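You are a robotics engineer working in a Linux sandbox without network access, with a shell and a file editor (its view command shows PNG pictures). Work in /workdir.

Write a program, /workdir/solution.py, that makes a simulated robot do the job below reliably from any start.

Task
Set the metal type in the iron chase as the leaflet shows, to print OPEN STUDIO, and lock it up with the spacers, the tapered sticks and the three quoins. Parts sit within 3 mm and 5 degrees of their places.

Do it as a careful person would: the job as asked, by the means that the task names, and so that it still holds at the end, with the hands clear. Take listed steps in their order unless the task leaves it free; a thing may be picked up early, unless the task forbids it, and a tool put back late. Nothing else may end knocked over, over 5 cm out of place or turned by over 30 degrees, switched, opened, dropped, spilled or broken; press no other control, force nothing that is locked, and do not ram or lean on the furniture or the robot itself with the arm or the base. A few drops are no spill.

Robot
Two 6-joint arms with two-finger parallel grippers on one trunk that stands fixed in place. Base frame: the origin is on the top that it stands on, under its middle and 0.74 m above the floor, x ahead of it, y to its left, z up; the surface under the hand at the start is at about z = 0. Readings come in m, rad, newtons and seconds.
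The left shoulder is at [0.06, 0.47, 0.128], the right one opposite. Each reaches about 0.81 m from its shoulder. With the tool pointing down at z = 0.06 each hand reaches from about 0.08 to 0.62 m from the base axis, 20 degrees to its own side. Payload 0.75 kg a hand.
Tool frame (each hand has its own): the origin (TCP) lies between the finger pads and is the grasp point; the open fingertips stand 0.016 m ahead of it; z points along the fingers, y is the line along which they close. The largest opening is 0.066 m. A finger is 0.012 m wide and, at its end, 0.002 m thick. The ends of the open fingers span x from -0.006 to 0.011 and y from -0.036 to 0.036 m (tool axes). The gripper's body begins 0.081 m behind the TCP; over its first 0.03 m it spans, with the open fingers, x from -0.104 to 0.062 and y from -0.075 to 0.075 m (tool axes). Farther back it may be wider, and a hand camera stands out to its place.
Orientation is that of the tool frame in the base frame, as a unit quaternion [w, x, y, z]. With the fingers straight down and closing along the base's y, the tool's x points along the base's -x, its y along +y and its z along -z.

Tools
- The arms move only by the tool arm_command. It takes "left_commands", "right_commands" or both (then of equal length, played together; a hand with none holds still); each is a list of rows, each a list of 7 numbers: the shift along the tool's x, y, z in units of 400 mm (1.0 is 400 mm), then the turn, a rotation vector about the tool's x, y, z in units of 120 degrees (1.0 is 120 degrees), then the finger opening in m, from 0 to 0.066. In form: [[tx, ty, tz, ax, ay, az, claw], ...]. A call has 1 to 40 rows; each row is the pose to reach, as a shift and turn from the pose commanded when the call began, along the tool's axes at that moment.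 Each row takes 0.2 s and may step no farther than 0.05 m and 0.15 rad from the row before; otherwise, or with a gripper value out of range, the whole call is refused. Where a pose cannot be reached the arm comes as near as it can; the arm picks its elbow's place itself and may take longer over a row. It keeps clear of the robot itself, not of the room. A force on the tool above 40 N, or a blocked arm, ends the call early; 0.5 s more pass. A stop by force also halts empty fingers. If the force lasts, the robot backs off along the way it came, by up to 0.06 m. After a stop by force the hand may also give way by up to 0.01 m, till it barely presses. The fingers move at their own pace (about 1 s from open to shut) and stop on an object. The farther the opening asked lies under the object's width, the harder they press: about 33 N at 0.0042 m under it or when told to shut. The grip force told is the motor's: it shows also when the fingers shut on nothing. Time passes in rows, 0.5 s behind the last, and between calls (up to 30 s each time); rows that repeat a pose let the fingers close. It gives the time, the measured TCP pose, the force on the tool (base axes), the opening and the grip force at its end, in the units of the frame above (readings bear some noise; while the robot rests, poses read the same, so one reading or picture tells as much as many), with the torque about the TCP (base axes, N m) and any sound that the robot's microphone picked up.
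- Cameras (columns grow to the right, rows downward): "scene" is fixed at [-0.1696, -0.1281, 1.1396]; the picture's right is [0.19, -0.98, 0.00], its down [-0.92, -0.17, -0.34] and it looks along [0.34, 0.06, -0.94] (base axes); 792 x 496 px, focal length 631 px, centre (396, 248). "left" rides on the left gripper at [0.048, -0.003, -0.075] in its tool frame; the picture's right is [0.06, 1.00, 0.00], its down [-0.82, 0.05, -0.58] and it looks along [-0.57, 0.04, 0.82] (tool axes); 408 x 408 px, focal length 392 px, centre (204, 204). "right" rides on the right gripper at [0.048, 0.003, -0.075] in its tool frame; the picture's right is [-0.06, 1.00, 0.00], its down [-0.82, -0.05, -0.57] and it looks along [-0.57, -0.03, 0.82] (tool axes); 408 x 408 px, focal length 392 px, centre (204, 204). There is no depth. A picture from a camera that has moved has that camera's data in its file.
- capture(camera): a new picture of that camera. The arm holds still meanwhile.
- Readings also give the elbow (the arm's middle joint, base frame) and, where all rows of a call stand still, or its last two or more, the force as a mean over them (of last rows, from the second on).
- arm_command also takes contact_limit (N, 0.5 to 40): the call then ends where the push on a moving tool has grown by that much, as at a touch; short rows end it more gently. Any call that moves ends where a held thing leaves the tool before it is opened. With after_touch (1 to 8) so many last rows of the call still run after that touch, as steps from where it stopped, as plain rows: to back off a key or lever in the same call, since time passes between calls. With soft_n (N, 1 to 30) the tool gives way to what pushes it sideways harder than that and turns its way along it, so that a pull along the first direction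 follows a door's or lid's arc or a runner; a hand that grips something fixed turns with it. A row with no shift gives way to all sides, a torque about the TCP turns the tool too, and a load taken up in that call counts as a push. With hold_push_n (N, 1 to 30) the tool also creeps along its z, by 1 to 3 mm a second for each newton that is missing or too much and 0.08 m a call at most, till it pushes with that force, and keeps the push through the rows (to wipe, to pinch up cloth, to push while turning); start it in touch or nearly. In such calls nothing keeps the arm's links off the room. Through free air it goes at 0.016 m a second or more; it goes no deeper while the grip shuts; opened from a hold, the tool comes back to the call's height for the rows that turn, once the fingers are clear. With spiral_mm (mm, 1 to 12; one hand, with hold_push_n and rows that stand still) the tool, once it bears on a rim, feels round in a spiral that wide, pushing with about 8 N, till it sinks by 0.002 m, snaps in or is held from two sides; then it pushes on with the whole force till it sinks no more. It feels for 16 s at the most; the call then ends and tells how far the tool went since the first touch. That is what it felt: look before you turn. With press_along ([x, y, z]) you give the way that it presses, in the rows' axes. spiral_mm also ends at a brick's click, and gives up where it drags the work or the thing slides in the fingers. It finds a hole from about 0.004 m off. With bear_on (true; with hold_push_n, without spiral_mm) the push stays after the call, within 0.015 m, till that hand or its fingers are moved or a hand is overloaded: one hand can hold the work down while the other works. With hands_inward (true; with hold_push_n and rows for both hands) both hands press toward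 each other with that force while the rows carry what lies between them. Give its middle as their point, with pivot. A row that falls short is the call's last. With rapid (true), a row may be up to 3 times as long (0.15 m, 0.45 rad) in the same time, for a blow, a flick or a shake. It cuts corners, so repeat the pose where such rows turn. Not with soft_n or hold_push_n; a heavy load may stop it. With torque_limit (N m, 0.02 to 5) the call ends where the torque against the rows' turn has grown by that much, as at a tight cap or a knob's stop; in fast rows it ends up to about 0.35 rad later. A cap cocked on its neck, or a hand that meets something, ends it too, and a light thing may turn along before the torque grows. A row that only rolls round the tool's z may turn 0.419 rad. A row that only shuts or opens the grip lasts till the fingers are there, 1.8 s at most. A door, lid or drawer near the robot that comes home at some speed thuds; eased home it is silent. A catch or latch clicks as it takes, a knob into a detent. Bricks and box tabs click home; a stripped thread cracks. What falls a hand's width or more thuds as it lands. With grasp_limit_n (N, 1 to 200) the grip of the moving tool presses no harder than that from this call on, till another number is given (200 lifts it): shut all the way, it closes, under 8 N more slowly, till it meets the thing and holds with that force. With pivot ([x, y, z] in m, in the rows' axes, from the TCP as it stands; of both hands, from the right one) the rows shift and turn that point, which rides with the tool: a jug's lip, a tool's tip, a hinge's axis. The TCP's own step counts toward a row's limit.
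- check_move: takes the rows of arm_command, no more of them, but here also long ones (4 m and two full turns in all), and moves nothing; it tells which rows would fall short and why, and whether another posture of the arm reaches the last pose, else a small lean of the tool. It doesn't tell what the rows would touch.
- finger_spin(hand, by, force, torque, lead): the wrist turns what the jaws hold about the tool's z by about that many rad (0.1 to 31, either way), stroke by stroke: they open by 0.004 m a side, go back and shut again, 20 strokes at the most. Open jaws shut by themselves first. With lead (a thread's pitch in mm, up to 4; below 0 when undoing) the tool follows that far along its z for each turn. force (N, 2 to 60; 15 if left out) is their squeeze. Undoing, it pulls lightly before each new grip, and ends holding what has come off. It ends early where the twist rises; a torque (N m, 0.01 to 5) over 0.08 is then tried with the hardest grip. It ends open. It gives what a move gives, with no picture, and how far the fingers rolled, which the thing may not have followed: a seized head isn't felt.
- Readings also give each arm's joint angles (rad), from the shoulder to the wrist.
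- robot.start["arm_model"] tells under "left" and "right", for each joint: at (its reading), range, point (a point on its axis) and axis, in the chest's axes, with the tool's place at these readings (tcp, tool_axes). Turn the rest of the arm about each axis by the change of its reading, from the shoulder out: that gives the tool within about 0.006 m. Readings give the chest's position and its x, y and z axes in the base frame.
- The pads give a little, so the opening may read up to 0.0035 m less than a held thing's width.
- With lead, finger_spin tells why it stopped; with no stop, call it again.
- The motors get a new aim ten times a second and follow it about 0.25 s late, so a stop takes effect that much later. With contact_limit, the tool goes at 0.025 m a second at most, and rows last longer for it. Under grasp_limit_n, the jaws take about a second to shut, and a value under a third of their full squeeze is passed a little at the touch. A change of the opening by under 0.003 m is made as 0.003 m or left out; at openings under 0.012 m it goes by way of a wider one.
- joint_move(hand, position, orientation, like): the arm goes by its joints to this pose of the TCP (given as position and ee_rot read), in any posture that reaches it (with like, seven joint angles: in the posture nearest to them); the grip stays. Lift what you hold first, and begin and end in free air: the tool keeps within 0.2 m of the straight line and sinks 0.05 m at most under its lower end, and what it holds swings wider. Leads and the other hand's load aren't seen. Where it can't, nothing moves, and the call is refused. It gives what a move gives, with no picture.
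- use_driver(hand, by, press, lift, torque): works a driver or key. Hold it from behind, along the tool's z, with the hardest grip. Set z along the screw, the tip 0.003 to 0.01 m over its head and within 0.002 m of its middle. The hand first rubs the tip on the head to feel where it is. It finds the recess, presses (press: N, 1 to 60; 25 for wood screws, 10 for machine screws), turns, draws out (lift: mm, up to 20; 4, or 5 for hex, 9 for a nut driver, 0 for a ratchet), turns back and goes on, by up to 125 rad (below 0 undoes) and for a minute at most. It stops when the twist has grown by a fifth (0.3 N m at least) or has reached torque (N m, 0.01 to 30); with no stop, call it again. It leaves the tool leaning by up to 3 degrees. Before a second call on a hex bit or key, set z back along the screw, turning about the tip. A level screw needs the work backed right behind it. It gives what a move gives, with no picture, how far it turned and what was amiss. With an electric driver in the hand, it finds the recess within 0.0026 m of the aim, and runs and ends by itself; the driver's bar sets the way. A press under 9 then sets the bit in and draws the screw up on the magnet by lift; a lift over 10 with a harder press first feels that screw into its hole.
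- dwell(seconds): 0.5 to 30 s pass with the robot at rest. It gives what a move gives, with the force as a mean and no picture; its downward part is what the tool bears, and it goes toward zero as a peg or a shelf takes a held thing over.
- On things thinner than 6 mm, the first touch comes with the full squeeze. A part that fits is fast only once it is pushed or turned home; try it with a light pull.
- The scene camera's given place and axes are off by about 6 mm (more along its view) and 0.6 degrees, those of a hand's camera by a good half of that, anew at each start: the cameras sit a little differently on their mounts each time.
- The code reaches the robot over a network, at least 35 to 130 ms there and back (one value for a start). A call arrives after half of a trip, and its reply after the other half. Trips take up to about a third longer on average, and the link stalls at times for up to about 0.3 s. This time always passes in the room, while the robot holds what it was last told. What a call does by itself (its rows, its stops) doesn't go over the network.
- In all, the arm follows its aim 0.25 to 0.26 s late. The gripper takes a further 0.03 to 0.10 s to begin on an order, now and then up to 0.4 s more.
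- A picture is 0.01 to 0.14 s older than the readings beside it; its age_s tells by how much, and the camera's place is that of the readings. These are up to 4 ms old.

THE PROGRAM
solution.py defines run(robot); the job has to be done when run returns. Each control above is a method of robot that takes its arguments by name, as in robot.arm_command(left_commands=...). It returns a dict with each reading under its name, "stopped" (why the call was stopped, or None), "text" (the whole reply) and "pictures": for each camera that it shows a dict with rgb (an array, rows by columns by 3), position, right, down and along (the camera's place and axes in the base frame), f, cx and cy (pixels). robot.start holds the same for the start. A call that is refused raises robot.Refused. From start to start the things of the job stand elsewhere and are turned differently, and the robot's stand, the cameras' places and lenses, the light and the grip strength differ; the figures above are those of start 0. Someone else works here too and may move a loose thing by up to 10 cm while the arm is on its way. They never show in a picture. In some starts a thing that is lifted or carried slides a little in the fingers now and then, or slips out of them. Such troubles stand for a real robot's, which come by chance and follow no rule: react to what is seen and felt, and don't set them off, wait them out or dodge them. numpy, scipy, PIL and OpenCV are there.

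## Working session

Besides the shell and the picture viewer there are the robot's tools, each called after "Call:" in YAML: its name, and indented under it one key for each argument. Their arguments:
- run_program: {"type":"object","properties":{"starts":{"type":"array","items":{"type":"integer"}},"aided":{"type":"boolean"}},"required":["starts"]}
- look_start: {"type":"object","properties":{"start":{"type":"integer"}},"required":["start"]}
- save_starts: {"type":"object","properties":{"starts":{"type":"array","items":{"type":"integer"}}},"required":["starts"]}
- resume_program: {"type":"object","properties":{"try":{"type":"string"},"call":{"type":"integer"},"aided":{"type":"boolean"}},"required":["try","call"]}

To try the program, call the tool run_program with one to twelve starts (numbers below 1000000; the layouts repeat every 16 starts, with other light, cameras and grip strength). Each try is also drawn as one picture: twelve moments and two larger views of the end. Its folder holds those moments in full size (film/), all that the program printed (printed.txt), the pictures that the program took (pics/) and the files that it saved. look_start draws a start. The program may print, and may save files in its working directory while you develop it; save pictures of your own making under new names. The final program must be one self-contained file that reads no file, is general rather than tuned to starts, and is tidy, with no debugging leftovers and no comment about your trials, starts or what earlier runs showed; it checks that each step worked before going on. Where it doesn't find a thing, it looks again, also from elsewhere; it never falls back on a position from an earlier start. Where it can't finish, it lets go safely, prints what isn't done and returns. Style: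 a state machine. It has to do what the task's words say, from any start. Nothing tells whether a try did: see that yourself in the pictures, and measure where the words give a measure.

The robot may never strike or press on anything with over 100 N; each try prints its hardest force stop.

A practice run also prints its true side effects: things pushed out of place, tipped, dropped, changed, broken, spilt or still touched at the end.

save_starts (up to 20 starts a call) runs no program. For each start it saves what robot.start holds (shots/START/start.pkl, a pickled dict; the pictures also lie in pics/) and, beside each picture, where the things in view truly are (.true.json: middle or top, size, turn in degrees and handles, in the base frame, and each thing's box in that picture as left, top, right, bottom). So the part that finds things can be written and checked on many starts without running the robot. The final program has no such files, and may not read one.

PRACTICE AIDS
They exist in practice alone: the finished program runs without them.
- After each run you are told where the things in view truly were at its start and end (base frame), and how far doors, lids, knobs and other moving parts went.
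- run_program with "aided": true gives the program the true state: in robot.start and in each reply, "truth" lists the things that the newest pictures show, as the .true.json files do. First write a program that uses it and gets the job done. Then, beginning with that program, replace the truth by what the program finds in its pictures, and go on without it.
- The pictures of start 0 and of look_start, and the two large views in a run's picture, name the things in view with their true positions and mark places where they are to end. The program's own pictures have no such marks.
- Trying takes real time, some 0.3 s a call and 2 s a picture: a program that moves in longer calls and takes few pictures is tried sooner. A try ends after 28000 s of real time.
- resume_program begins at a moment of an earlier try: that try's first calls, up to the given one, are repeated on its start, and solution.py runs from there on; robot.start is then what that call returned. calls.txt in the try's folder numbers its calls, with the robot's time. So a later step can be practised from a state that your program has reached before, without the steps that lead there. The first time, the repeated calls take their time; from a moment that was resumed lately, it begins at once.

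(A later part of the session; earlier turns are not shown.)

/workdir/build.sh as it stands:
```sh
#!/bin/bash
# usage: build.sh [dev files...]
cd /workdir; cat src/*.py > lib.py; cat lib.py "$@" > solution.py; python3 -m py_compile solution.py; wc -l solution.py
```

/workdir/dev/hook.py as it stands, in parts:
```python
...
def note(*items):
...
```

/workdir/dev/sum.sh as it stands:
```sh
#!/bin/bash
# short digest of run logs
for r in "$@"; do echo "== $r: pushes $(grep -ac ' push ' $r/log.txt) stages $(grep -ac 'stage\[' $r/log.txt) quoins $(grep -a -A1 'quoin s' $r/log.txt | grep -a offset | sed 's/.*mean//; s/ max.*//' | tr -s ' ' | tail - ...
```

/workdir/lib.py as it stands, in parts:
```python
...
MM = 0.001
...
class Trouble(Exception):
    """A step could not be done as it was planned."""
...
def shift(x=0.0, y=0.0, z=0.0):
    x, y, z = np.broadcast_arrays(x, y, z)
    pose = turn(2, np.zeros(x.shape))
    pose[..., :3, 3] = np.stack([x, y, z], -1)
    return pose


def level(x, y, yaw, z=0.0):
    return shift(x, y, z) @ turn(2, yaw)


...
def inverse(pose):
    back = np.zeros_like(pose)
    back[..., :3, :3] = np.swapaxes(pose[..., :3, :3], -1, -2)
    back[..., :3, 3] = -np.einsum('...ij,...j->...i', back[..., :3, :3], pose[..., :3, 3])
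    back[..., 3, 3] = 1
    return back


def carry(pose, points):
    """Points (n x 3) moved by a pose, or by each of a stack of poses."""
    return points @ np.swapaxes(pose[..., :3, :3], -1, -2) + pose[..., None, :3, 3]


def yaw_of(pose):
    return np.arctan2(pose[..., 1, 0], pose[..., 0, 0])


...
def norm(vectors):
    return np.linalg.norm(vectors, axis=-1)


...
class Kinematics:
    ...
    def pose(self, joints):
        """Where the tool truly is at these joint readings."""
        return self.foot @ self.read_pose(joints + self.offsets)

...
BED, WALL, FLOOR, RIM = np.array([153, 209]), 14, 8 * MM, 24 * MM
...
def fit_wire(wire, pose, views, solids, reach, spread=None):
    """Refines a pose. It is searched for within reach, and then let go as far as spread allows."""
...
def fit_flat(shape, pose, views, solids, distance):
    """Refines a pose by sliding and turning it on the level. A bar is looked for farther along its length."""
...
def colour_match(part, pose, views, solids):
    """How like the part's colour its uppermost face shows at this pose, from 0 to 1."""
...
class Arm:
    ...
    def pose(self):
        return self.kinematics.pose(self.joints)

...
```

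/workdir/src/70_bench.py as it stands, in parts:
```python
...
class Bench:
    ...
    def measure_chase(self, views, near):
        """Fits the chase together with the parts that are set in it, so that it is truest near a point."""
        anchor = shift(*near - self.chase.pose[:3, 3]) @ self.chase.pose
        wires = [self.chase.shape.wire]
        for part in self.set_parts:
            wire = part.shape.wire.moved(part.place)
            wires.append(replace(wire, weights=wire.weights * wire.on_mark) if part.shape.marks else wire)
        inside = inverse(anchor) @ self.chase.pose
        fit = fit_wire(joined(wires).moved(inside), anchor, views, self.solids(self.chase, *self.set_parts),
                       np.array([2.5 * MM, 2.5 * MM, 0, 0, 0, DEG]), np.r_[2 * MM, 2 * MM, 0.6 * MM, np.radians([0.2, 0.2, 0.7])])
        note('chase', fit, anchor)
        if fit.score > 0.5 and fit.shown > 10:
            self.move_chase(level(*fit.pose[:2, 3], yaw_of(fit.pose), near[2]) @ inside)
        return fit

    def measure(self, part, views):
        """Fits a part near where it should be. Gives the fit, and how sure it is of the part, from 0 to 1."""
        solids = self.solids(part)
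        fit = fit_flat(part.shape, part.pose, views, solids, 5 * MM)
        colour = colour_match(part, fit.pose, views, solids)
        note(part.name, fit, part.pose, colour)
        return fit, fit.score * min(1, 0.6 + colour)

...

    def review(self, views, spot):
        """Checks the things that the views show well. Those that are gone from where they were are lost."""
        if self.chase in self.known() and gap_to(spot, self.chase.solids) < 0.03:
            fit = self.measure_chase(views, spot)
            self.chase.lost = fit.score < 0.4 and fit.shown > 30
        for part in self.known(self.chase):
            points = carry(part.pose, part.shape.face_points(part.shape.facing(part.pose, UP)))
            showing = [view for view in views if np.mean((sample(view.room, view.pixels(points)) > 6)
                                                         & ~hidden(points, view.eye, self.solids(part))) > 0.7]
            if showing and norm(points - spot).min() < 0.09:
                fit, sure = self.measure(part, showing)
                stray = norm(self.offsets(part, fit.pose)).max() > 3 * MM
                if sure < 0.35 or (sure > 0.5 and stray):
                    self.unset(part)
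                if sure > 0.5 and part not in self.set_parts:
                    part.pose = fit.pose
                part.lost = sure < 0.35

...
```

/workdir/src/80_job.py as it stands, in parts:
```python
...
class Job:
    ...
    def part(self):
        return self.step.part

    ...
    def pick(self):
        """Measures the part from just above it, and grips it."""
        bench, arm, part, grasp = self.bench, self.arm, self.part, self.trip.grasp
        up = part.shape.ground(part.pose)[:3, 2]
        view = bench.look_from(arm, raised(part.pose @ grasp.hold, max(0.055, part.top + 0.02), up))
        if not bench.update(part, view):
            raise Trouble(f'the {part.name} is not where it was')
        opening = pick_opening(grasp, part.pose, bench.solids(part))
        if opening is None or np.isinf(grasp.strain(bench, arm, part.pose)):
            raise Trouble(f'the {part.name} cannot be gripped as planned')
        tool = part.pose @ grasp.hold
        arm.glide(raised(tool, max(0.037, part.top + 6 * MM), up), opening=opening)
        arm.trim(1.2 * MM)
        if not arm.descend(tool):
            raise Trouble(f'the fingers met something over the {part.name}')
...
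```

```bash
cd /workdir; cat src/57_search.py src/58_tumbled.py; cat dev/replay.py
```

```text
# ---------------------------------------------------------------------------------------------
# Searching the table for things that stand upright on it
# ---------------------------------------------------------------------------------------------

TABLE = np.array([(-0.08, -0.62), (0.72, 0.58)])


class Chart:
    """The table from above at one height: the strength of edges in eight directions, and the colour."""

    CELL = 1.5 * MM

    def __init__(self, views, height, area, solids):
        axes = [np.arange(*ends, self.CELL) for ends in area.T]
        self.points = points = at_height(np.stack(np.meshgrid(*axes, indexing='ij'), -1), height)
        angles = np.arange(8) * np.pi / 8
        sums = np.zeros(points.shape[:2] + (11,), np.float32)
        for view in views:
            low, high = np.maximum(0, (view.eye[:2] + [[-0.33], [0.33]] - area[0]) / self.CELL).astype(int)
            near = points[low[0]:high[0], low[1]:high[1]]
            if not near.size:
                continue
            pixels, away = view.pixels(near), norm(near - view.eye)
            weight = ((view.eye[2] - height) / away) ** 6 / away * (sample(view.room, pixels) > 8)
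            weight[weight > 0] *= ~hidden(near[weight > 0], view.eye, solids)
            log = sample(view.log, pixels)
            down, right = (cv2.Sobel(log, -1, dx, dy, scale=0.25) for dx, dy in ((0, 1), (1, 0)))
            tensor = np.stack([down * down, 2 * down * right, right * right], -1).mean(2)
            power = tensor[..., :1] + tensor[..., 2:] + 1e-9
            share = tensor @ np.array([np.cos(angles) ** 2, np.cos(angles) * np.sin(angles), np.sin(angles) ** 2]) / power
            layers = [share ** 4 * power / (power + 0.1 ** 2), chroma(log) - view.arm.wood, np.ones_like(power)]
            sums[low[0]:high[0], low[1]:high[1]] += np.concatenate(layers, -1) * weight[..., None]
        self.seen = sums[..., 10]
        means = sums / (sums[..., 10:] + 1e-4)
        self.edges = [cv2.dilate((250 * means[..., k]).astype(np.uint16), np.ones((2, 2))) for k in range(8)]
        self.colours = means[..., 8:10]

    def like(self, colour):
        return (250 * likeness(self.colours, colour) * (self.seen > 1e-3)).astype(np.uint16)

    def match(self, edge_probes, colour_probes, yaws, count, taken=NO_SOLIDS):
        """The best places, outside the taken solids, for a pattern of edges and colours: (score, x, y, yaw)."""
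        rows, columns = self.seen.shape
        pad = int(max(norm(point) for point, _ in edge_probes + colour_probes) / self.CELL) + 2
        edges = [np.pad(layer, pad) for layer in self.edges]
        colours = {colour: np.pad(self.like(colour), pad) for colour in {colour for _, colour in colour_probes}}

        def mean(probes, yaw):
            total = np.zeros((rows, columns), np.uint16)
            for point, layer in probes:
                row, column = np.rint(turn(2, yaw)[:2, :2] @ point / self.CELL).astype(int) + pad
                total += layer[row:row + rows, column:column + columns]
            return total * np.float32(1 / (250 * len(probes)))

        best, best_yaw = np.zeros((2, rows, columns), np.float32)
        for yaw in yaws:
            score = mean([(point, edges[round((angle + yaw) / np.pi * 8) % 8]) for point, angle in edge_probes], yaw)
            score *= mean([(point, colours[colour]) for point, colour in colour_probes], yaw)
            best_yaw[score > best] = yaw
            np.maximum(best, score, out=best)
        best[best > 0.2] *= gap_to(self.points[best > 0.2], taken) > 0
        return [(best[cell], *self.points[cell][:2], best_yaw[cell]) for cell in peaks(best, count, 7)]


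def peaks(image, count, radius):
    """The highest cells of an image, at least so many cells apart."""
    image, found = image.copy(), []
    for _ in range(count):
        row, column = np.unravel_index(image.argmax(), image.shape)
        found.append((row, column))
        cv2.circle(image, (int(column), int(row)), radius, 0, -1)
    return found


def probes(pieces, normals, count):
    """About so many points on edge pieces, each with the direction across its edge."""
    step = max(1, round(len(pieces) / count))
    return list(zip(pieces.mean(1), np.arctan2(normals[:, 1], normals[:, 0])))[::step]


def side_probes(outline, per_side):
    """As many probes on each side of an outline, so that a bar's ends count as much as its flanks."""
    shares = (np.arange(per_side) + 1) / (per_side + 1)
    return [(start + (end - start) * share, np.arctan2(normal[1], normal[0]))
            for start, end, normal in zip(outline, np.roll(outline, -1, 0), outward(outline)) for share in shares]


def best_views(shape, pose, views, solids, count):
    """The views that show most of a shape at this pose, from near and from above."""
    points = carry(pose, shape.rim(shape.radius / 3, shape.height))
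    merits = []
    for view in views:
        away = norm(points - view.eye)
        seen = (sample(view.room, view.pixels(points)) > 6) & ~hidden(points, view.eye, solids)
        merits.append(seen.mean() * np.mean(seen * (view.eye[2] / away) ** 3 / away))
    return [views[k] for k in np.argsort(merits)[::-1][:count] if merits[k] > 0.25 * max(merits)]


def sightings(part, chart, views, solids, count):
    """Scores and poses of the part wherever the chart shows something like it."""
    shape = part.shape
    if shape.relief:
        edge_probes = side_probes(shape.outline, 4) + [probe for mark in shape.marks
                                                       for probe in probes(*cut_up(mark, 3 * MM), 36)]
    else:
        edge_probes = [probe for rim in shape.rims for probe in side_probes(rim, 4) + probes(*cut_up(rim, 3 * MM), 20)]
    colour_probes = [(point[:2], part.colour) for point in shape.face_points(Shape.TOP)]
    steps, hollow = int(np.pi * shape.radius / (2.5 * MM)), len(shape.rims) > 1
    yaws = np.arange(steps if part.reversible or hollow else 2 * steps) * np.pi / steps
    found = []
    for score, x, y, yaw in chart.match(edge_probes, colour_probes, yaws, count, solids - (0, 0, 0, 2 * MM)):
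        poses = [level(x, y, yaw + flip) for flip in ([0] if part.reversible else [0, np.pi])]
        chosen = best_views(shape, poses[0], views, solids, 8 if hollow else 3)
        if score > 0.25 and chosen:
            fit = max((fit_flat(shape, pose, chosen, solids, 4 * MM) for pose in poses), key=lambda fit: fit.score)
            found.append((fit.score * min(1, 1.4 * colour_match(part, fit.pose, chosen, solids)), fit.pose))
    return found


def search(parts, views, area, solids, spare=3):
    """The poses of those parts that the views show in this area. The solids hide, and hold no part."""
    charts, seen, poses, fixed = {}, {}, {}, solids
    # A short bar also fits on a long one, so the longer things claim their places first.
    for size in sorted({part.shape.radius // 0.03 for part in parts}, reverse=True):
        candidates = []
        for part in [part for part in parts if part.shape.radius // 0.03 == size]:
            storey = round((part.shape.height + part.shape.relief / 2) / (5.4 * MM))
            if storey not in charts:
                charts[storey] = Chart(views, storey * 5.4 * MM, area, fixed)
            if part.name not in seen:
                count = spare + sum(other.name == part.name for other in parts)
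                seen[part.name] = sightings(part, charts[storey], views, solids, count)
            candidates += [(score, part, pose) for score, pose in seen[part.name]]
        for score, part, pose in sorted(candidates, key=lambda candidate: -candidate[0]):
            if part not in poses and score > 0.5 and overlap(part.shape, pose, solids) < 2.5 * MM:
                note('found', part.name, float(score))
                poses[part] = pose
                solids = np.concatenate([solids, part.shape.wire.moved(pose).solids])
    return poses


def find_leaflet(views):
    """The middle of the leaflet's foot, with x pointing behind it, or None."""
    chart = Chart(views, 2 * MM, np.array([(0.33, -0.6), (0.72, 0.58)]), NO_SOLIDS)
    along = np.linspace(-0.2, 0.2, 21)
    colour_probes = [(np.array([x, y]), colour) for y in along for x, colour in ((7 * MM, GREY), (-7 * MM, (0, 0)))]
    colour_probes += [(np.array([5 * MM, y]), (0, 0)) for y in (-0.24, -0.23, -0.22, 0.22, 0.23, 0.24)]
    score, x, y, yaw = chart.match([(np.array([0, y]), 0) for y in along], colour_probes, span(35, 0.5) * DEG, 1)[0]
    note('leaflet', float(score))
    return level(x, y, yaw) if score > 0.4 else None


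def suspects(part, views, area, room, solids):
    """Spots at which the views show a patch of the part's colour that nothing known accounts for."""
    chart = Chart(views, 10 * MM, area, solids)
    free = np.array([(gap_to(row, solids) > 8 * MM) & (room.body_distance(row) > 8 * MM) for row in chart.points])
    like = np.float32(chart.like(part.colour) * free / 250)
    patches = cv2.GaussianBlur(like, (0, 0), 4) - cv2.GaussianBlur(like, (0, 0), 16)
    return [chart.points[cell] for cell in peaks(patches, 5, 45) if patches[cell] > 0.12]


# ---------------------------------------------------------------------------------------------
# Locating a part that may lie any way up, and on other things
# ---------------------------------------------------------------------------------------------

class Clues:
    """The edges in a picture that the known things do not account for, and the patches of one colour."""

    DIRECTIONS = 8
    # Each edge of a box: its two corners and its two faces.
    EDGES = np.array([edge for k in range(4) for edge in (
        (k, (k + 1) % 4, k, Shape.BOTTOM), (k + 4, (k + 1) % 4 + 4, k, Shape.TOP), (k, k + 4, k, (k - 1) % 4))])
    ALONG = np.linspace(0.1, 0.9, 5, dtype=np.float32)[:, None]

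    def __init__(self, view, known, colour):
        self.view = view
        right, down = (cv2.Sobel(view.log, -1, dx, dy, scale=0.25) for dx, dy in ((1, 0), (0, 1)))
        across = np.arctan2((2 * right * down).mean(-1), (right ** 2 - down ** 2).mean(-1)) / 2
        contrast = 1000 * np.sqrt((right ** 2 + down ** 2).mean(-1))
        edges = cv2.Canny(np.int16(contrast * np.cos(across)), np.int16(contrast * np.sin(across)), 55, 110,
                          L2gradient=True)
        pieces = np.concatenate([known.feet, known.tops[known.on_mark]])
        pieces = pieces[sample(view.room, view.pixels(pieces)).max(1) > 0]
        ends = view.pixels(pieces[~hidden(pieces.mean(1), view.eye, known.solids)])
        known_across = np.arctan2(*(ends[:, 1] - ends[:, 0]).T[::-1]) + np.pi / 2
        self.distances = np.zeros((self.DIRECTIONS,) + edges.shape, np.float32)
        for number, angle in enumerate(np.arange(self.DIRECTIONS) * np.pi / self.DIRECTIONS):
            chosen = np.uint8((edges > 0) & (np.abs(np.sin(across - angle)) < 0.3) & (view.room > 6))
            alike = ends[np.abs(np.sin(known_across - angle)) < 0.5]
            cv2.polylines(chosen, list(alike.round().astype(np.int32)), False, 0, 3)
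            self.distances[number] = cv2.distanceTransform(1 - chosen, cv2.DIST_L2, 3)
        self.like = np.float32((likeness(chroma(view.log) - view.arm.wood, colour) - 0.6) * (view.room > 4))
        self.open = view.room > 6

    def cells(self, pixels):
        limits = np.array(self.open.shape[::-1]) - 1
        columns, rows = np.moveaxis(np.clip(pixels + 0.5, 0, limits).astype(np.int32), -1, 0)
        return rows, columns

    def score(self, shape, poses, tolerance):
        """How well the shape's box at each pose agrees with the clues, within so many pixels."""
        corners = self.view.pixels(carry(poses, shape.corners)).astype(np.float32)
        facing = plane_gaps(carry(inverse(poses), self.view.eye[None])[:, 0], shape.box) > 0
        starts, sides = corners[:, self.EDGES[:, 0]], corners[:, self.EDGES[:, 1]] - corners[:, self.EDGES[:, 0]]
        weights = np.array([0, 1, 0.7])[facing[:, self.EDGES[:, 2:]].sum(-1)] * np.sqrt(norm(sides))
        across = np.rint(np.arctan2(sides[..., 1], sides[..., 0]) / np.pi * self.DIRECTIONS + self.DIRECTIONS / 2)
        rows, columns = self.cells(starts[:, :, None] + sides[:, :, None] * self.ALONG)
        distances = self.distances[across.astype(int)[..., None] % self.DIRECTIONS, rows, columns]
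        support = ((1 / (1 + (distances / tolerance) ** 2) - 0.3) * self.open[rows, columns]).mean(-1)
        inside = np.r_[0.6 * shape.corners + 0.4 * shape.middle, shape.spine(5)[1:-1]]
        colour = self.like[self.cells(self.view.pixels(carry(poses, inside)))].mean(-1)
        return (support * weights).sum(-1) / weights.sum(-1) + 0.4 * colour


class Swarm:
    """Guesses at a part's pose that climb toward better agreement with the clues."""

    CUBE_TURNS = screw(np.c_[np.zeros((24, 3)), Rotation.create_group('O').as_rotvec()])

    def __init__(self, shape, clues, spot, count=60000):
        self.shape, self.clues, self.random = shape, clues, np.random.default_rng(0)
        draw = self.random
        x, y = draw.normal(spot[:2], 0.04, (count, 2)).T
        tilts = np.c_[np.zeros((count, 3)), draw.normal(0, 18 * DEG, (count, 2)), np.zeros(count)]
        poses = (screw(tilts * (draw.random((count, 1)) < 0.6)) @ turn(2, draw.uniform(0, 2 * np.pi, count))
                 @ shape.rests[draw.choice(6, count, p=self.rest_chances())])
        heights = draw.choice([0, 0, 0, FLOOR, RIM, FLOOR + 23 * MM], count)
        self.poses = shift(x, y, heights - carry(poses, shape.corners)[..., 2].min(-1)) @ poses

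    def rest_chances(self):
        areas = np.array([norm(np.cross(b - a, d - a)) for a, b, _, d in self.shape.corners[Shape.FACES]])
        return areas / areas.sum()

    def scores(self, poses, tolerance):
        chunks = np.array_split(poses, len(poses) // 5000 + 1)
        seen = np.concatenate([np.mean([clues.score(self.shape, chunk, tolerance) for clues in self.clues], 0)
                               for chunk in chunks])
        return seen + 30 * np.minimum(0, carry(poses, self.shape.corners)[..., 2].min(-1) + MM)

    def about_middle(self, moves):
        return shift(*self.shape.middle) @ moves @ shift(*-self.shape.middle)

    def climb(self, tolerances):
        """One round of small random steps for each tolerance. Each guess keeps its best."""
        size = self.shape.size
        spreads = np.r_[np.where(size > 0.1, 2.5, 1), 2 / np.sqrt(size @ size - size ** 2)] * 0.3 * MM
        for tolerance in tolerances:
            steps = self.random.normal(0, spreads * tolerance, (8 * len(self.poses), 6))
            steps *= self.random.random(steps.shape) < 0.6
            steps[:len(self.poses)] = 0
            trials = np.tile(self.poses, (8, 1, 1)) @ self.about_middle(screw(steps))
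            best = self.scores(trials, tolerance).reshape(8, -1).argmax(0)
            self.poses = trials[best * len(best) + np.arange(len(best))]

    def keep(self, count, tolerance, apart=0.0):
        """Keeps the best guesses, of which no two have all their corners within so much of each other."""
        poses, kept = self.poses[np.argsort(-self.scores(self.poses, tolerance))][:4 * count + 400], []
        while len(poses) and len(kept) < count:
            kept.append(poses[0])
            poses = poses[norm(carry(poses - poses[0], self.shape.corners)).max(-1) > apart]
        self.poses = np.array(kept)

    def settle(self):
        """The likeliest poses, with every way up that the box allows."""
        self.keep(400, 9)
        self.climb(np.geomspace(12, 4, 14))
        self.keep(80, 4, 3 * MM)
        self.climb(np.geomspace(6, 2, 20))
        self.keep(4, 2, 8 * MM)
        self.poses = (self.poses[:, None] @ self.about_middle(self.CUBE_TURNS)).reshape(-1, 4, 4)
        self.climb(np.geomspace(7, 1.5, 36))
        self.keep(12, 1.5, 6 * MM)
        return self.poses


def locate(part, spot, views, known, solids):
    """The best fit of a part near a spot, or None. The known things are given as one wire."""
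    shape, fits = part.shape, []
    for pose in Swarm(shape, [Clues(view, known, part.colour) for view in views], spot).settle():
        fit = fit_wire(shape.wire, pose, views, solids, np.zeros(6), np.r_[[3 * MM] * 3, [8 * DEG] * 3])
        ground = shape.ground(fit.pose)
        for height in (0, FLOOR):
            lying = shift(z=height - ground[2, 3]) @ flattened(ground) @ inverse(ground) @ fit.pose
            if norm(carry(lying - fit.pose, shape.corners)).max() < 3 * MM:
                fit = fit_flat(shape, lying, views, solids, 1.5 * MM)
        if overlap(shape, fit.pose, solids) < 3.5 * MM:
            fits.append(fit)
    fit = max(fits, key=lambda fit: fit.evidence, default=None)
    note('locate', part.name, [(shape.facing(f.pose, -UP), round(f.evidence), round(f.score, 2)) for f in sorted(fits, key=lambda f: -f.evidence)[:6]])
    if fit and fit.score > 0.5 and fit.shown > 12 and colour_match(part, fit.pose, views, solids) > 0.4:
        return fit
    return None


"""Rebuild arms and views from a recorded run."""
import sys,pickle,re
sys.path.insert(0,'/workdir')
import lib
lib.note=lambda *a:None
from lib import *
np.set_printoptions(precision=3, suppress=True, linewidth=200)
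class Stub:
    class Refused(Exception): pass
Bench.allows=lambda b,arm,tool,o: b.room.body_clearance(tool)>0.02
def load(path):
    d=pickle.load(open(path+'/rec.pkl','rb')); rec=d['rec']
    r=Stub(); r.start=rec[0][2]
    arms={h:Arm(r,h) for h in ('left','right')}; views=[]
    for n,(name,kw,rep) in enumerate(rec[1:],1):
        if isinstance(rep,tuple): continue
        if name=='capture':
            if kw['camera'] in arms:
                v=View(arms[kw['camera']],rep['pictures'][kw['camera']]); v.n=n; views.append(v)
        elif 'left_position' in rep:
            for a in arms.values(): a.take(rep)
    return list(arms.values()),views,d
def mosaic(views,z,cell=0.001,x=(-0.1,0.72),y=(-0.62,0.6)):
    X,Y=np.meshgrid(np.arange(x[1],x[0],-cell),np.arange(y[1],y[0],-cell),indexing='ij')
    P=np.stack([X,Y,np.full_like(X,z)],-1); out=np.zeros(X.shape+(3,),np.uint8); best=np.zeros(X.shape)
    for v in views:
        px=v.pixels(P); s=v.eye-P; q=(s[...,2]/norm(s))**6/norm(s)*(sample(v.room,px)>10)
        m=q>best; out[m]=sample(v.rgb,px)[m]; best[m]=q[m]
    return out
def loadcal(path):
    arms,views,d=load(path); e,tools,wood,n=pickle.load(open(path+'/cal.pkl','rb'))
    for a,x,w in zip(arms,e,wood): a.kinematics.adopt(x); a.wood=w
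    for v,t,k in zip(views,tools,n): v.settle(inverse(v.arm.kinematics.pose(v.joints))@t); v.matches=k
    return arms,views,d
def draw(im,px,col=(0,255,255),sc=1,closed=True):
    cv2.polylines(im,[(np.clip((px+.5)*sc-.5,-1e4,1e4)*16).round().astype(np.int32)],closed,col,1,cv2.LINE_AA,4)
def big(rgb,sc,gamma=1): return cv2.resize((255*(rgb/255.)**gamma).astype(np.uint8),None,fx=sc,fy=sc,interpolation=cv2.INTER_CUBIC)
def benchat(path,call=None):
    """A Bench as it stood at a snapshot, with all views (calibrated)."""
    arms,views,d=load(path)
    for a,e,w in zip(arms,d['errors'],d['wood']): a.kinematics.adopt(e); a.wood=w; a.lose_aim()
    for v in views: v.settle()
    b=Bench(arms[0].robot); b.arms=arms; b.room.set_leaflet(d['leaflet'])
    snap=d['snaps'][max(k for k in d['snaps'] if k<=(call or 1e9))]
    for k,(p,pose) in enumerate(zip([b.chase]+b.parts,snap['poses'] if call else d['poses'])):
        p.lost=snap['lost'][k] if 'lost' in snap else pose is None
        if pose is not None: p.pose=pose
    b.set_parts=[b.parts[k] for k in snap['done']]
    return b,views,d
def overlay(b,views,name='view/a.png',z=0.016,cell=0.001,x=(-0.1,0.72),y=(-0.62,0.6)):
    im=mosaic(views,z,cell,x,y)
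    for p in [b.chase]+b.parts:
        if not p.lost:
            P=carry(p.pose,at_height(p.shape.outline,0)); draw(im,np.c_[(y[1]-P[:,1])/cell,(x[1]-P[:,0])/cell])
    cv2.imwrite(name,im[...,::-1])
def drawwire(im,v,shape,pose,col=(0,255,0),sc=1):
    pieces=shape.wire.pieces(carry(inverse(pose),v.eye[None])[0])
    ok=~hidden(carry(pose,pieces.mean(1)),v.eye,shape.wire.solids@inverse(pose))
    for e in pieces[ok]: draw(im,v.pixels(carry(pose,e)),col,sc,False)
def sheet(ims,cols=3,name='view/a.png'):
    ims=list(ims); cols=min(cols,len(ims))
    while len(ims)%cols: ims.append(ims[0]*0)
    cv2.imwrite(name,np.vstack([np.hstack(ims[k:k+cols]) for k in range(0,len(ims),cols)])[...,::-1])
def crop(im,centre,half):
    x,y=np.round(centre).astype(int); return np.pad(im,((half*4,half*4),(half*4,half*4),(0,0)))[np.clip(y,0,len(im))+3*half:np.clip(y,0,len(im))+5*half,np.clip(x,0,len(im))+3*half:np.clip(x,0,len(im))+5*half].copy()
```

```bash
cd /workdir; python3 - <<'E'
import re
p='src/70_bench.py'; s=open(p).read()
s=s.replace("""        anchor = shift(*near - self.chase.pose[:3, 3]) @ self.chase.pose
        wires =""","""        inside = shift(*-carry(inverse(self.chase.pose), near[None])[0])
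        anchor = self.chase.pose @ inverse(inside)
        wires =""")
s=s.replace("""        inside = inverse(anchor) @ self.chase.pose
        fit = fit_wire(joined""","""        fit = fit_wire(joined""")
open(p,'w').write(s)
E
./build.sh dev/hook.py; N=30 W=200 dev/sum.sh runs/021_start6 runs/021_start12 runs/021_start2
```

```text
2483 solution.py
== runs/021_start6: pushes 18 stages 3 quoins 
500 EXTRA stopped in row 11 (left hand) the held thing left the tool; the commanded pose is now the measured one
500 PRINT Trouble: the left hand was stopped on its way: stopped in row 11 (left hand): the held thing left the tool; the commanded pose is now the measured one.
508 locate U block [(5, 76, 0.9), (5, 27, 0.52), (4, 26, 0.82), (4, 26, 0.82)]
518 EXTRA stopped in row 1 (left hand) the held thing left the tool; the commanded pose is now the measured one
518 PRINT Trouble: the left hand was stopped on its way: stopped in row 1 (left hand): the held thing left the tool; the commanded pose is now the measured one.
527 locate U block [(3, 28, 0.68), (1, 21, 0.59), (3, 15, 0.54), (1, 13, 0.51), (2, 9, 0.48), (0, 4, 0.42)]
527 plan U block left cost4.6 w28 lean90 MEET[280. -80. 100.] take w42 angle90 gap5.1
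544 taken True l miss[-0.6  0.4 -1. ] F[ 0.3 -1.1 -7.2] w27.5 r miss[ 2.3 -2.1 -1.5] F[0.  1.6 5.4] w41.6 0.042
746 PRINT Trouble: the chase is not where it was.
807 PRINT Trouble: the T block does not show in the chase.
817 locate long spacer []
855 locate long spacer [(4, 9, 0.75), (5, 7, 0.78), (0, -11, 0.18)]
866 locate long spacer []
887 locate long spacer [(5, 21, 0.81), (4, 10, 0.75)]
887 PRINT Trouble: no way to bring the short spacer to its place.
920 PRINT Not done: short spacer, long spacer, star block, N block, E block, P block, O block, star block, thin strip, O block, I block, D block, U block, T block, S block, short stick, long stick, gr
== runs/021_start12: pushes 20 stages 1 quoins 
345 EXTRA stopped in row 5 (right hand) the held thing left the tool; the commanded pose is now the measured one
345 PRINT Trouble: the right hand was stopped as it rose: stopped in row 5 (right hand): the held thing left the tool; the commanded pose is now the measured one.
353 locate thin strip [(3, 26, 0.84), (1, 26, 0.84), (1, 23, 0.83), (3, 23, 0.83), (1, 8, 0.52), (3, 5, 0.47)]
353 plan thin strip right cost2.3 w16 lean90 MEET[340. -80. 100.] take w8 angle90 gap11.9
372 taken True r miss[-0.5  0.3  0.6] F[ 8.5  6.9 -3.6] w15.2 l miss[-1.  -0.1 -2.3] F[-3.7 11.   0. ] w7.4 0.008
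419 PRINT Trouble: the thin strip does not show in the chase.
586 PRINT Trouble: the U block did not come down on the bare table.
615 EXTRA stopped in row 5 (left hand) the held thing left the tool; the commanded pose is now the measured one
615 PRINT Trouble: the left hand was stopped as it rose: stopped in row 5 (left hand): the held thing left the tool; the commanded pose is now the measured one.
626 locate U block [(5, 73, 0.89), (5, 24, 0.5), (4, 17, 0.68), (4, 15, 0.65), (2, 5, 0.47), (2, -3, 0.35)]
672 PRINT Trouble: the chase is not where it was.
759 PRINT Trouble: the chase is nowhere to be seen.
846 PRINT Not done: short spacer, long spacer, thin strip, U block, T block, S block, short stick, long stick, green quoin, red quoin, blue quoin.
== runs/021_start2: pushes 19 stages 3 quoins 
164 EXTRA stopped in row 5 (left hand) the held thing left the tool; the commanded pose is now the measured one
164 PRINT Trouble: the left hand was stopped as it rose: stopped in row 5 (left hand): the held thing left the tool; the commanded pose is now the measured one.
172 locate N block [(5, 60, 0.8), (5, 60, 0.8), (2, 9, 0.51), (4, 8, 0.54), (4, 8, 0.53), (2, 3, 0.4)]
175 PRINT Trouble: the N block is not where it was.
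182 locate N block [(5, 39, 0.75), (5, 37, 0.73), (4, 12, 0.65), (4, 12, 0.65), (2, -2, 0.32), (0, -3, 0.33)]
727 PRINT Trouble: the chase is not where it was.
734 PRINT Trouble: no way to bring the long spacer to its place.
744 locate short spacer []
777 locate short spacer [(5, 9, 0.83), (5, 9, 0.78), (0, 7, 0.79), (0, 6, 0.79), (2, 6, 0.79), (0, 5, 0.79)]
777 PRINT Trouble: no way to bring the short spacer to its place.
800 PRINT Not done: short spacer, long spacer, N block, E block, P block, O block, star block, thin strip, O block, I block, D block, U block, T block, S block, short stick, long stick, green quoin, r
```

```bash
cd /workdir; sed -n '/^3[5-9][0-9] /p;/^4[0-4][0-9] /p' runs/021_start12/log.txt | cut -c1-170; echo; sed -n '/^5[6-9][0-9] /p' runs/021_start12/log.txt | cut -c1-170; echo; sed -n '/^1[56789][0-9] /p' runs/021_start2/log.txt | cut -c1-170
```

```text
353 locate thin strip [(3, 26, 0.84), (1, 26, 0.84), (1, 23, 0.83), (3, 23, 0.83), (1, 8, 0.52), (3, 5, 0.47)]
353 thin strip s0.84 n57 d[-0. -0.  0.][ 0. -0.  0.] 0.9481
353 plan thin strip right cost2.3 w16 lean90 MEET[340. -80. 100.] take w8 angle90 gap11.9
356 thin strip s0.77 n8 d[0.  0.3 0.1][-0.1  0.  -0. ] 0.9436
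359 grip r miss[0.7 0.8 0.3] F[1.1 1.9 5.9] w15.2 0.016
370 meet r miss[-0.5  0.3  0.6] F[ 8.5  6.9 -3.6] w15.2 l miss[ 0.8  0.8 -1.2] F[ 0.8 -0.5 -5.6] w22.2
372 taken True r miss[-0.5  0.3  0.6] F[ 8.5  6.9 -3.6] w15.2 l miss[-1.  -0.1 -2.3] F[-3.7 11.   0. ] w7.4 0.008
377 held s0.80 n7 d[ 0.1 -0.   0.1][-0.3  0.1 -0.1] l miss[-0.5  1.4  2.8] F[ 2.8 -8.  -0.7] w7.4
377 room 3.5 -4.261e-16
378 over l miss[0.3 0.4 2.2] F[ 0.2 -2.   2. ] w7.4
379 down l miss[0.8 0.1 0.6] F[-0.3  0.2  8.7] w7.4
382 plan thin strip left cost0.9 w8 lean0 
385 thin strip s0.70 n13 d[-0.8 -2.6 -0. ][-0.  -0.   0.3] 0.5418
389 grip l miss[-0.  -0.1  1.3] F[ 3.  -7.2 -0.4] w7.4 0.008
393 held s0.88 n11 d[ 0.  -0.2  0.2][ 0.3 -0.3 -0.4] l miss[ 0.3 -0.3  4.1] F[-5.6 11.5 -1.9] w7.4
393 chase s0.91 n20 d[ 0.1 -0.3  0.2][-0.   0.  -0.1]
393 room 3.5 -3.744e-09
396 over l miss[-0.4 -0.6  3. ] F[ 0.7 -1.4 -6.6] w7.4
397 down l miss[-0.   0.7  0.5] F[ 1.7 -2.4  1.7] w7.4
402 chase s0.91 n124 d[-0.5  0.1  0.6][-0.   0.2  0.1]
402 thin strip s0.65 n22 d[ 1.2 -0.6  0. ][ 0.  0. -1.] 0.944
402 offset mean[13.2 -0.6] max[14.5 -0.5]
402 push 0 left cost1.6 lean14 face[17.9  0.7  4.5] way[18.4 -0.8]
406 behind l miss[ 1.   2.1 -1.8] F[ 0.3 -2.6  3.4] w0.0
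407 pushed l miss[ 7.6  3.5 -2.1] F[-7.2 12.4 -1.6] w0.0 2.614
411 chase s0.91 n150 d[0.5 0.2 0.6][-0.1  0.1 -0. ]
411 thin strip s0.68 n20 d[ 3.7 -0.7  0. ][0.  0.  5.2] 0.9371
411 offset mean[ 4.5 -0.6] max[ 9.9 -0.1]
411 push 0 left cost1.1 lean5 face[12.2 -0.3  1.2] way[12.3  0.3]
414 behind l miss[-0.6  0.8  0.4] F[ 0.4 -2.8  3.8] w0.0
415 pushed l miss[6.5 2.4 1.7] F[-7.4  9.7 -0.4] w0.0 0.03487
419 chase s0.94 n195 d[-0.1  0.2  0.5][0.1 0.1 0.1]
419 thin strip s0.80 n10 d[-5.1  0.   0. ][-0.   0.  -4.2] 0
419 PRINT Trouble: the thin strip does not show in the chase.
429 chase s0.86 n604 d[ 0.1 -0.1  0.3][ 0.1  0.2 -0. ]
429 short spacer s0.80 n18 d[ 0.3 -0.1  0. ][ 0.  -0.  -0.4] 0.7178
429 long spacer s0.81 n52 d[-0.9 -0.5 -0. ][ 0. -0.  0.] 0.9966
429 star block s0.82 n61 d[-0.1 -0.4  0. ][-0.  -0.   0.1] 0.875
429 N block s0.75 n140 d[ 0.1 -0.3  0. ][-0.  -0.  -0.3] 0.9996
429 E block s0.80 n134 d[ 0.1 -0.2 -0. ][ 0.  -0.  -0.3] 0.9978
429 P block s0.75 n121 d[0.3 0.  0. ][ 0. -0.  0.] 0.9991
429 O block s0.83 n140 d[-0.   0.3  0. ][ 0.  -0.   0.2] 0.9987
429 star block s0.89 n107 d[-0.1  0.5  0. ][0.  0.  0.1] 0.7826
434 chase s0.93 n193 d[ 0.2 -0.5  0.7][ 0.2 -0.1  0. ]
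434 thin strip s0.88 n12 d[2.8 0.2 0. ][ 0.   0.  -4.3] 0.7113
434 offset mean[-0.5 -0.5] max[-0.2 -0.5]
434 plan O block left cost0.7 w29 lean0 
436 O block s0.91 n42 d[-0.   0.1  0. ][ 0.  0. -0.] 0.9788
439 grip l miss[-0.1  0.8  2.5] F[-0.1  1.7  4.5] w28.5 0.029
442 held s0.78 n38 d[ 0.2 -0.2  0.9][-0.2  1.  -0. ] l miss[ 1.5 -0.9  3.9] F[-5.5  9.1 -2. ] w28.5
442 chase s0.82 n66 d[-0.7 -0.4  0.1][-0.   0.  -0.4]
442 room 2.944 -2.396e-07
445 over l miss[ 0.1 -0.6  2.8] F[ 4.1 -8.3 -4.6] w28.5
446 down l miss[0.1 0.4 1.6] F[ 1.2 -2.2  0.6] w28.5

560 chase s0.91 n225 d[-0.2 -0.   1.4][ 0.1  0.1 -0.1]
560 U block s0.96 n47 d[ 0.1 -0.4  0. ][-0.   0.  -0.2] 0.9737
560 offset mean[ 0.  12.6] max[ 0.1 12.7]
560 push 1 left cost1.3 lean0 face[17.2  0.1  0. ] way[ 0.2 17.2]
563 behind l miss[ 0.6 -1.4  2.3] F[ 1.7 -2.5  3.4] w0.0
564 pushed l miss[ 2.5  4.9 -0.5] F[  7.3 -21.1  -2. ] w0.0 -0.115
568 chase s0.84 n80 d[-0.3 -0.3  1.5][-0.   0.1  0.2]
568 U block s0.93 n18 d[0.4 0.6 0. ][ 0.  -0.  -0.2] 0.9896
568 offset mean[0.3 0.5] max[0.6 0.8]
568 plan U block left cost3.5 w42 lean20 stage[150.   0.]
570 U block s0.54 n17 d[0.2 0.3 0. ][0.  0.  0.8] 0.9982
577 grip l miss[ 0.4  1.  -0.6] F[ 0.6 -3.4  7.4] w42.5 0.042
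580 held s0.33 n16 d[ 0.3  2.  -0.3][-0.3  0.1  0.4] l miss[ 0.8 -0.2  6.2] F[  3.1 -12.   -2.6] w39.4
580 room 3.5 0
583 over l miss[-0.4  0.3  0.5] F[  3.7 -19.8  -2.4] w39.4
584 down l miss[-0.9  1.2 -6.8] F[ 2.7 -6.4 14.3] w39.4
586 PRINT Trouble: the U block did not come down on the bare table.
599 U block s0.90 n155 d[-0.8  0.6  0. ][-0.  -0.  -0.8] 0.9998

151 behind l miss[ 0.6 -0.8  0.1] F[ 0.9 -0.3  3.2] w0.0
152 pushed l miss[ 0.6  5.4 -1.4] F[  9.1 -17.4  -2.2] w0.0 0.2096
156 chase s0.91 n54 d[0.  0.5 0.3][ 0.  -0.  -0.4]
156 star block s0.93 n33 d[0. 0. 0.][ 0.  -0.   0.5] 0.9906
156 offset mean[-0.1  0. ] max[0.  0.1]
156 plan N block left cost0.9 w42 lean10 
158 N block s0.83 n53 d[0.  0.3 0. ][ 0.   0.  -0.4] 0.9973
163 grip l miss[-0.7  0.   1. ] F[0.7 0.4 5.7] w41.4 0.042
164 STOPPED stopped in row 5 (left hand): the held thing left the tool; the commanded pose is now the measured one
164 EXTRA stopped in row 5 (left hand) the held thing left the tool; the commanded pose is now the measured one
164 PRINT Trouble: the left hand was stopped as it rose: stopped in row 5 (left hand): the held thing left the tool; the commanded pose is now the measured one.
172 locate N block [(5, 60, 0.8), (5, 60, 0.8), (2, 9, 0.51), (4, 8, 0.54), (4, 8, 0.53), (2, 3, 0.4)]
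172 short spacer s0.75 n31 d[ 1.1 -0.7  0. ][0.  0.  0.8] 0.9928
172 N block s0.81 n155 d[ 0. -0.  0.][ 0. -0. -0.] 0.9962
172 S block s0.82 n117 d[-0.2  0.3  0. ][ 0.  -0.  -0.5] 0.9978
172 plan N block left cost0.9 w42 lean10 
175 N block s0.03 n52 d[-4.4  0.3  0. ][-0.  -0.  -5.7] 0.04214
175 PRINT Trouble: the N block is not where it was.
182 N block s0.04 n158 d[-3.3  5.6 -0. ][-0.   0.   0.9] 0.03909
182 S block s0.85 n138 d[-0.1 -0.4  0. ][0.  0.  0.9] 0.9983
182 locate N block [(5, 39, 0.75), (5, 37, 0.73), (4, 12, 0.65), (4, 12, 0.65), (2, -2, 0.32), (0, -3, 0.33)]
182 plan N block left cost1.0 w30 lean0 
184 N block s0.92 n52 d[0.1 0.3 0. ][-0.  -0.  -0.1] 0.995
188 grip l miss[-0.1  0.2 -0.1] F[ 0.3 -2.5  6.4] w29.6 0.03
192 held s0.85 n38 d[0.3 0.1 1.1][ 0.  -1.1 -0.2] l miss[2.  0.5 5. ] F[ 3.3 -5.9 -0.6] w29.6
192 chase s0.90 n24 d[-0.1 -0.2  0.4][-0.  -0.   0.5]
192 room 3.5 -8.761e-14
197 over l miss[-1.  -0.2 -2.9] F[-10.3  14.7  -5.1] w29.6
198 down l miss[-0.5 -2.1 -2.3] F[0.2 0.  0.6] w29.6
```

```bash
cd /workdir; python3 - <<'E'
p='src/70_bench.py'; s=open(p).read()
old=s[s.index("    def measure(self, part, views):"):s.index("    def review(")]
new='''    def measure(self, part, views, pose):
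        """Fits a part near a pose. Gives how sure it is of the part, from 0 to 1, and the fit."""
        solids = self.solids(part)
        fit = fit_flat(part.shape, pose, views, solids, 5 * MM)
        colour = colour_match(part, fit.pose, views, solids)
        note(part.name, fit, pose, colour)
        return fit.score * min(1, 0.6 + colour), fit

    def update(self, part, view, *other_guesses):
        """Brings a part's pose up to date. False if it does not show where it should be."""
        measures = [self.measure(part, [view], pose) for pose in (part.pose, *other_guesses)]
        sure, fit = max(measures, key=lambda measure: (measure[0] - 0.5) * np.sqrt(measure[1].shown))
        if sure > 0.5:
            part.pose = fit.pose
        return sure > 0.5

'''
s=s.replace(old,new)
s=s.replace("fit, sure = self.measure(part, showing)","sure, fit = self.measure(part, showing, part.pose)")
open(p,'w').write(s)
p='src/80_job.py'; s=open(p).read()
s=s.replace("""        if not bench.update(part, view):
            raise Trouble(f'the {part.name} does not show in the chase')""","""        # A push that brings a part up against its neighbours also sets it straight.
        straight = level(*part.pose[:2, 3], yaw_of(bench.chase.pose), FLOOR)
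        if not bench.update(part, view, *[straight] * (norm(carry(straight - part.pose, part.shape.corners)).max() > 2 * MM)):
            raise Trouble(f'the {part.name} does not show in the chase')""")
open(p,'w').write(s)
E
./build.sh dev/hook.py
```

```text
2486 solution.py
```

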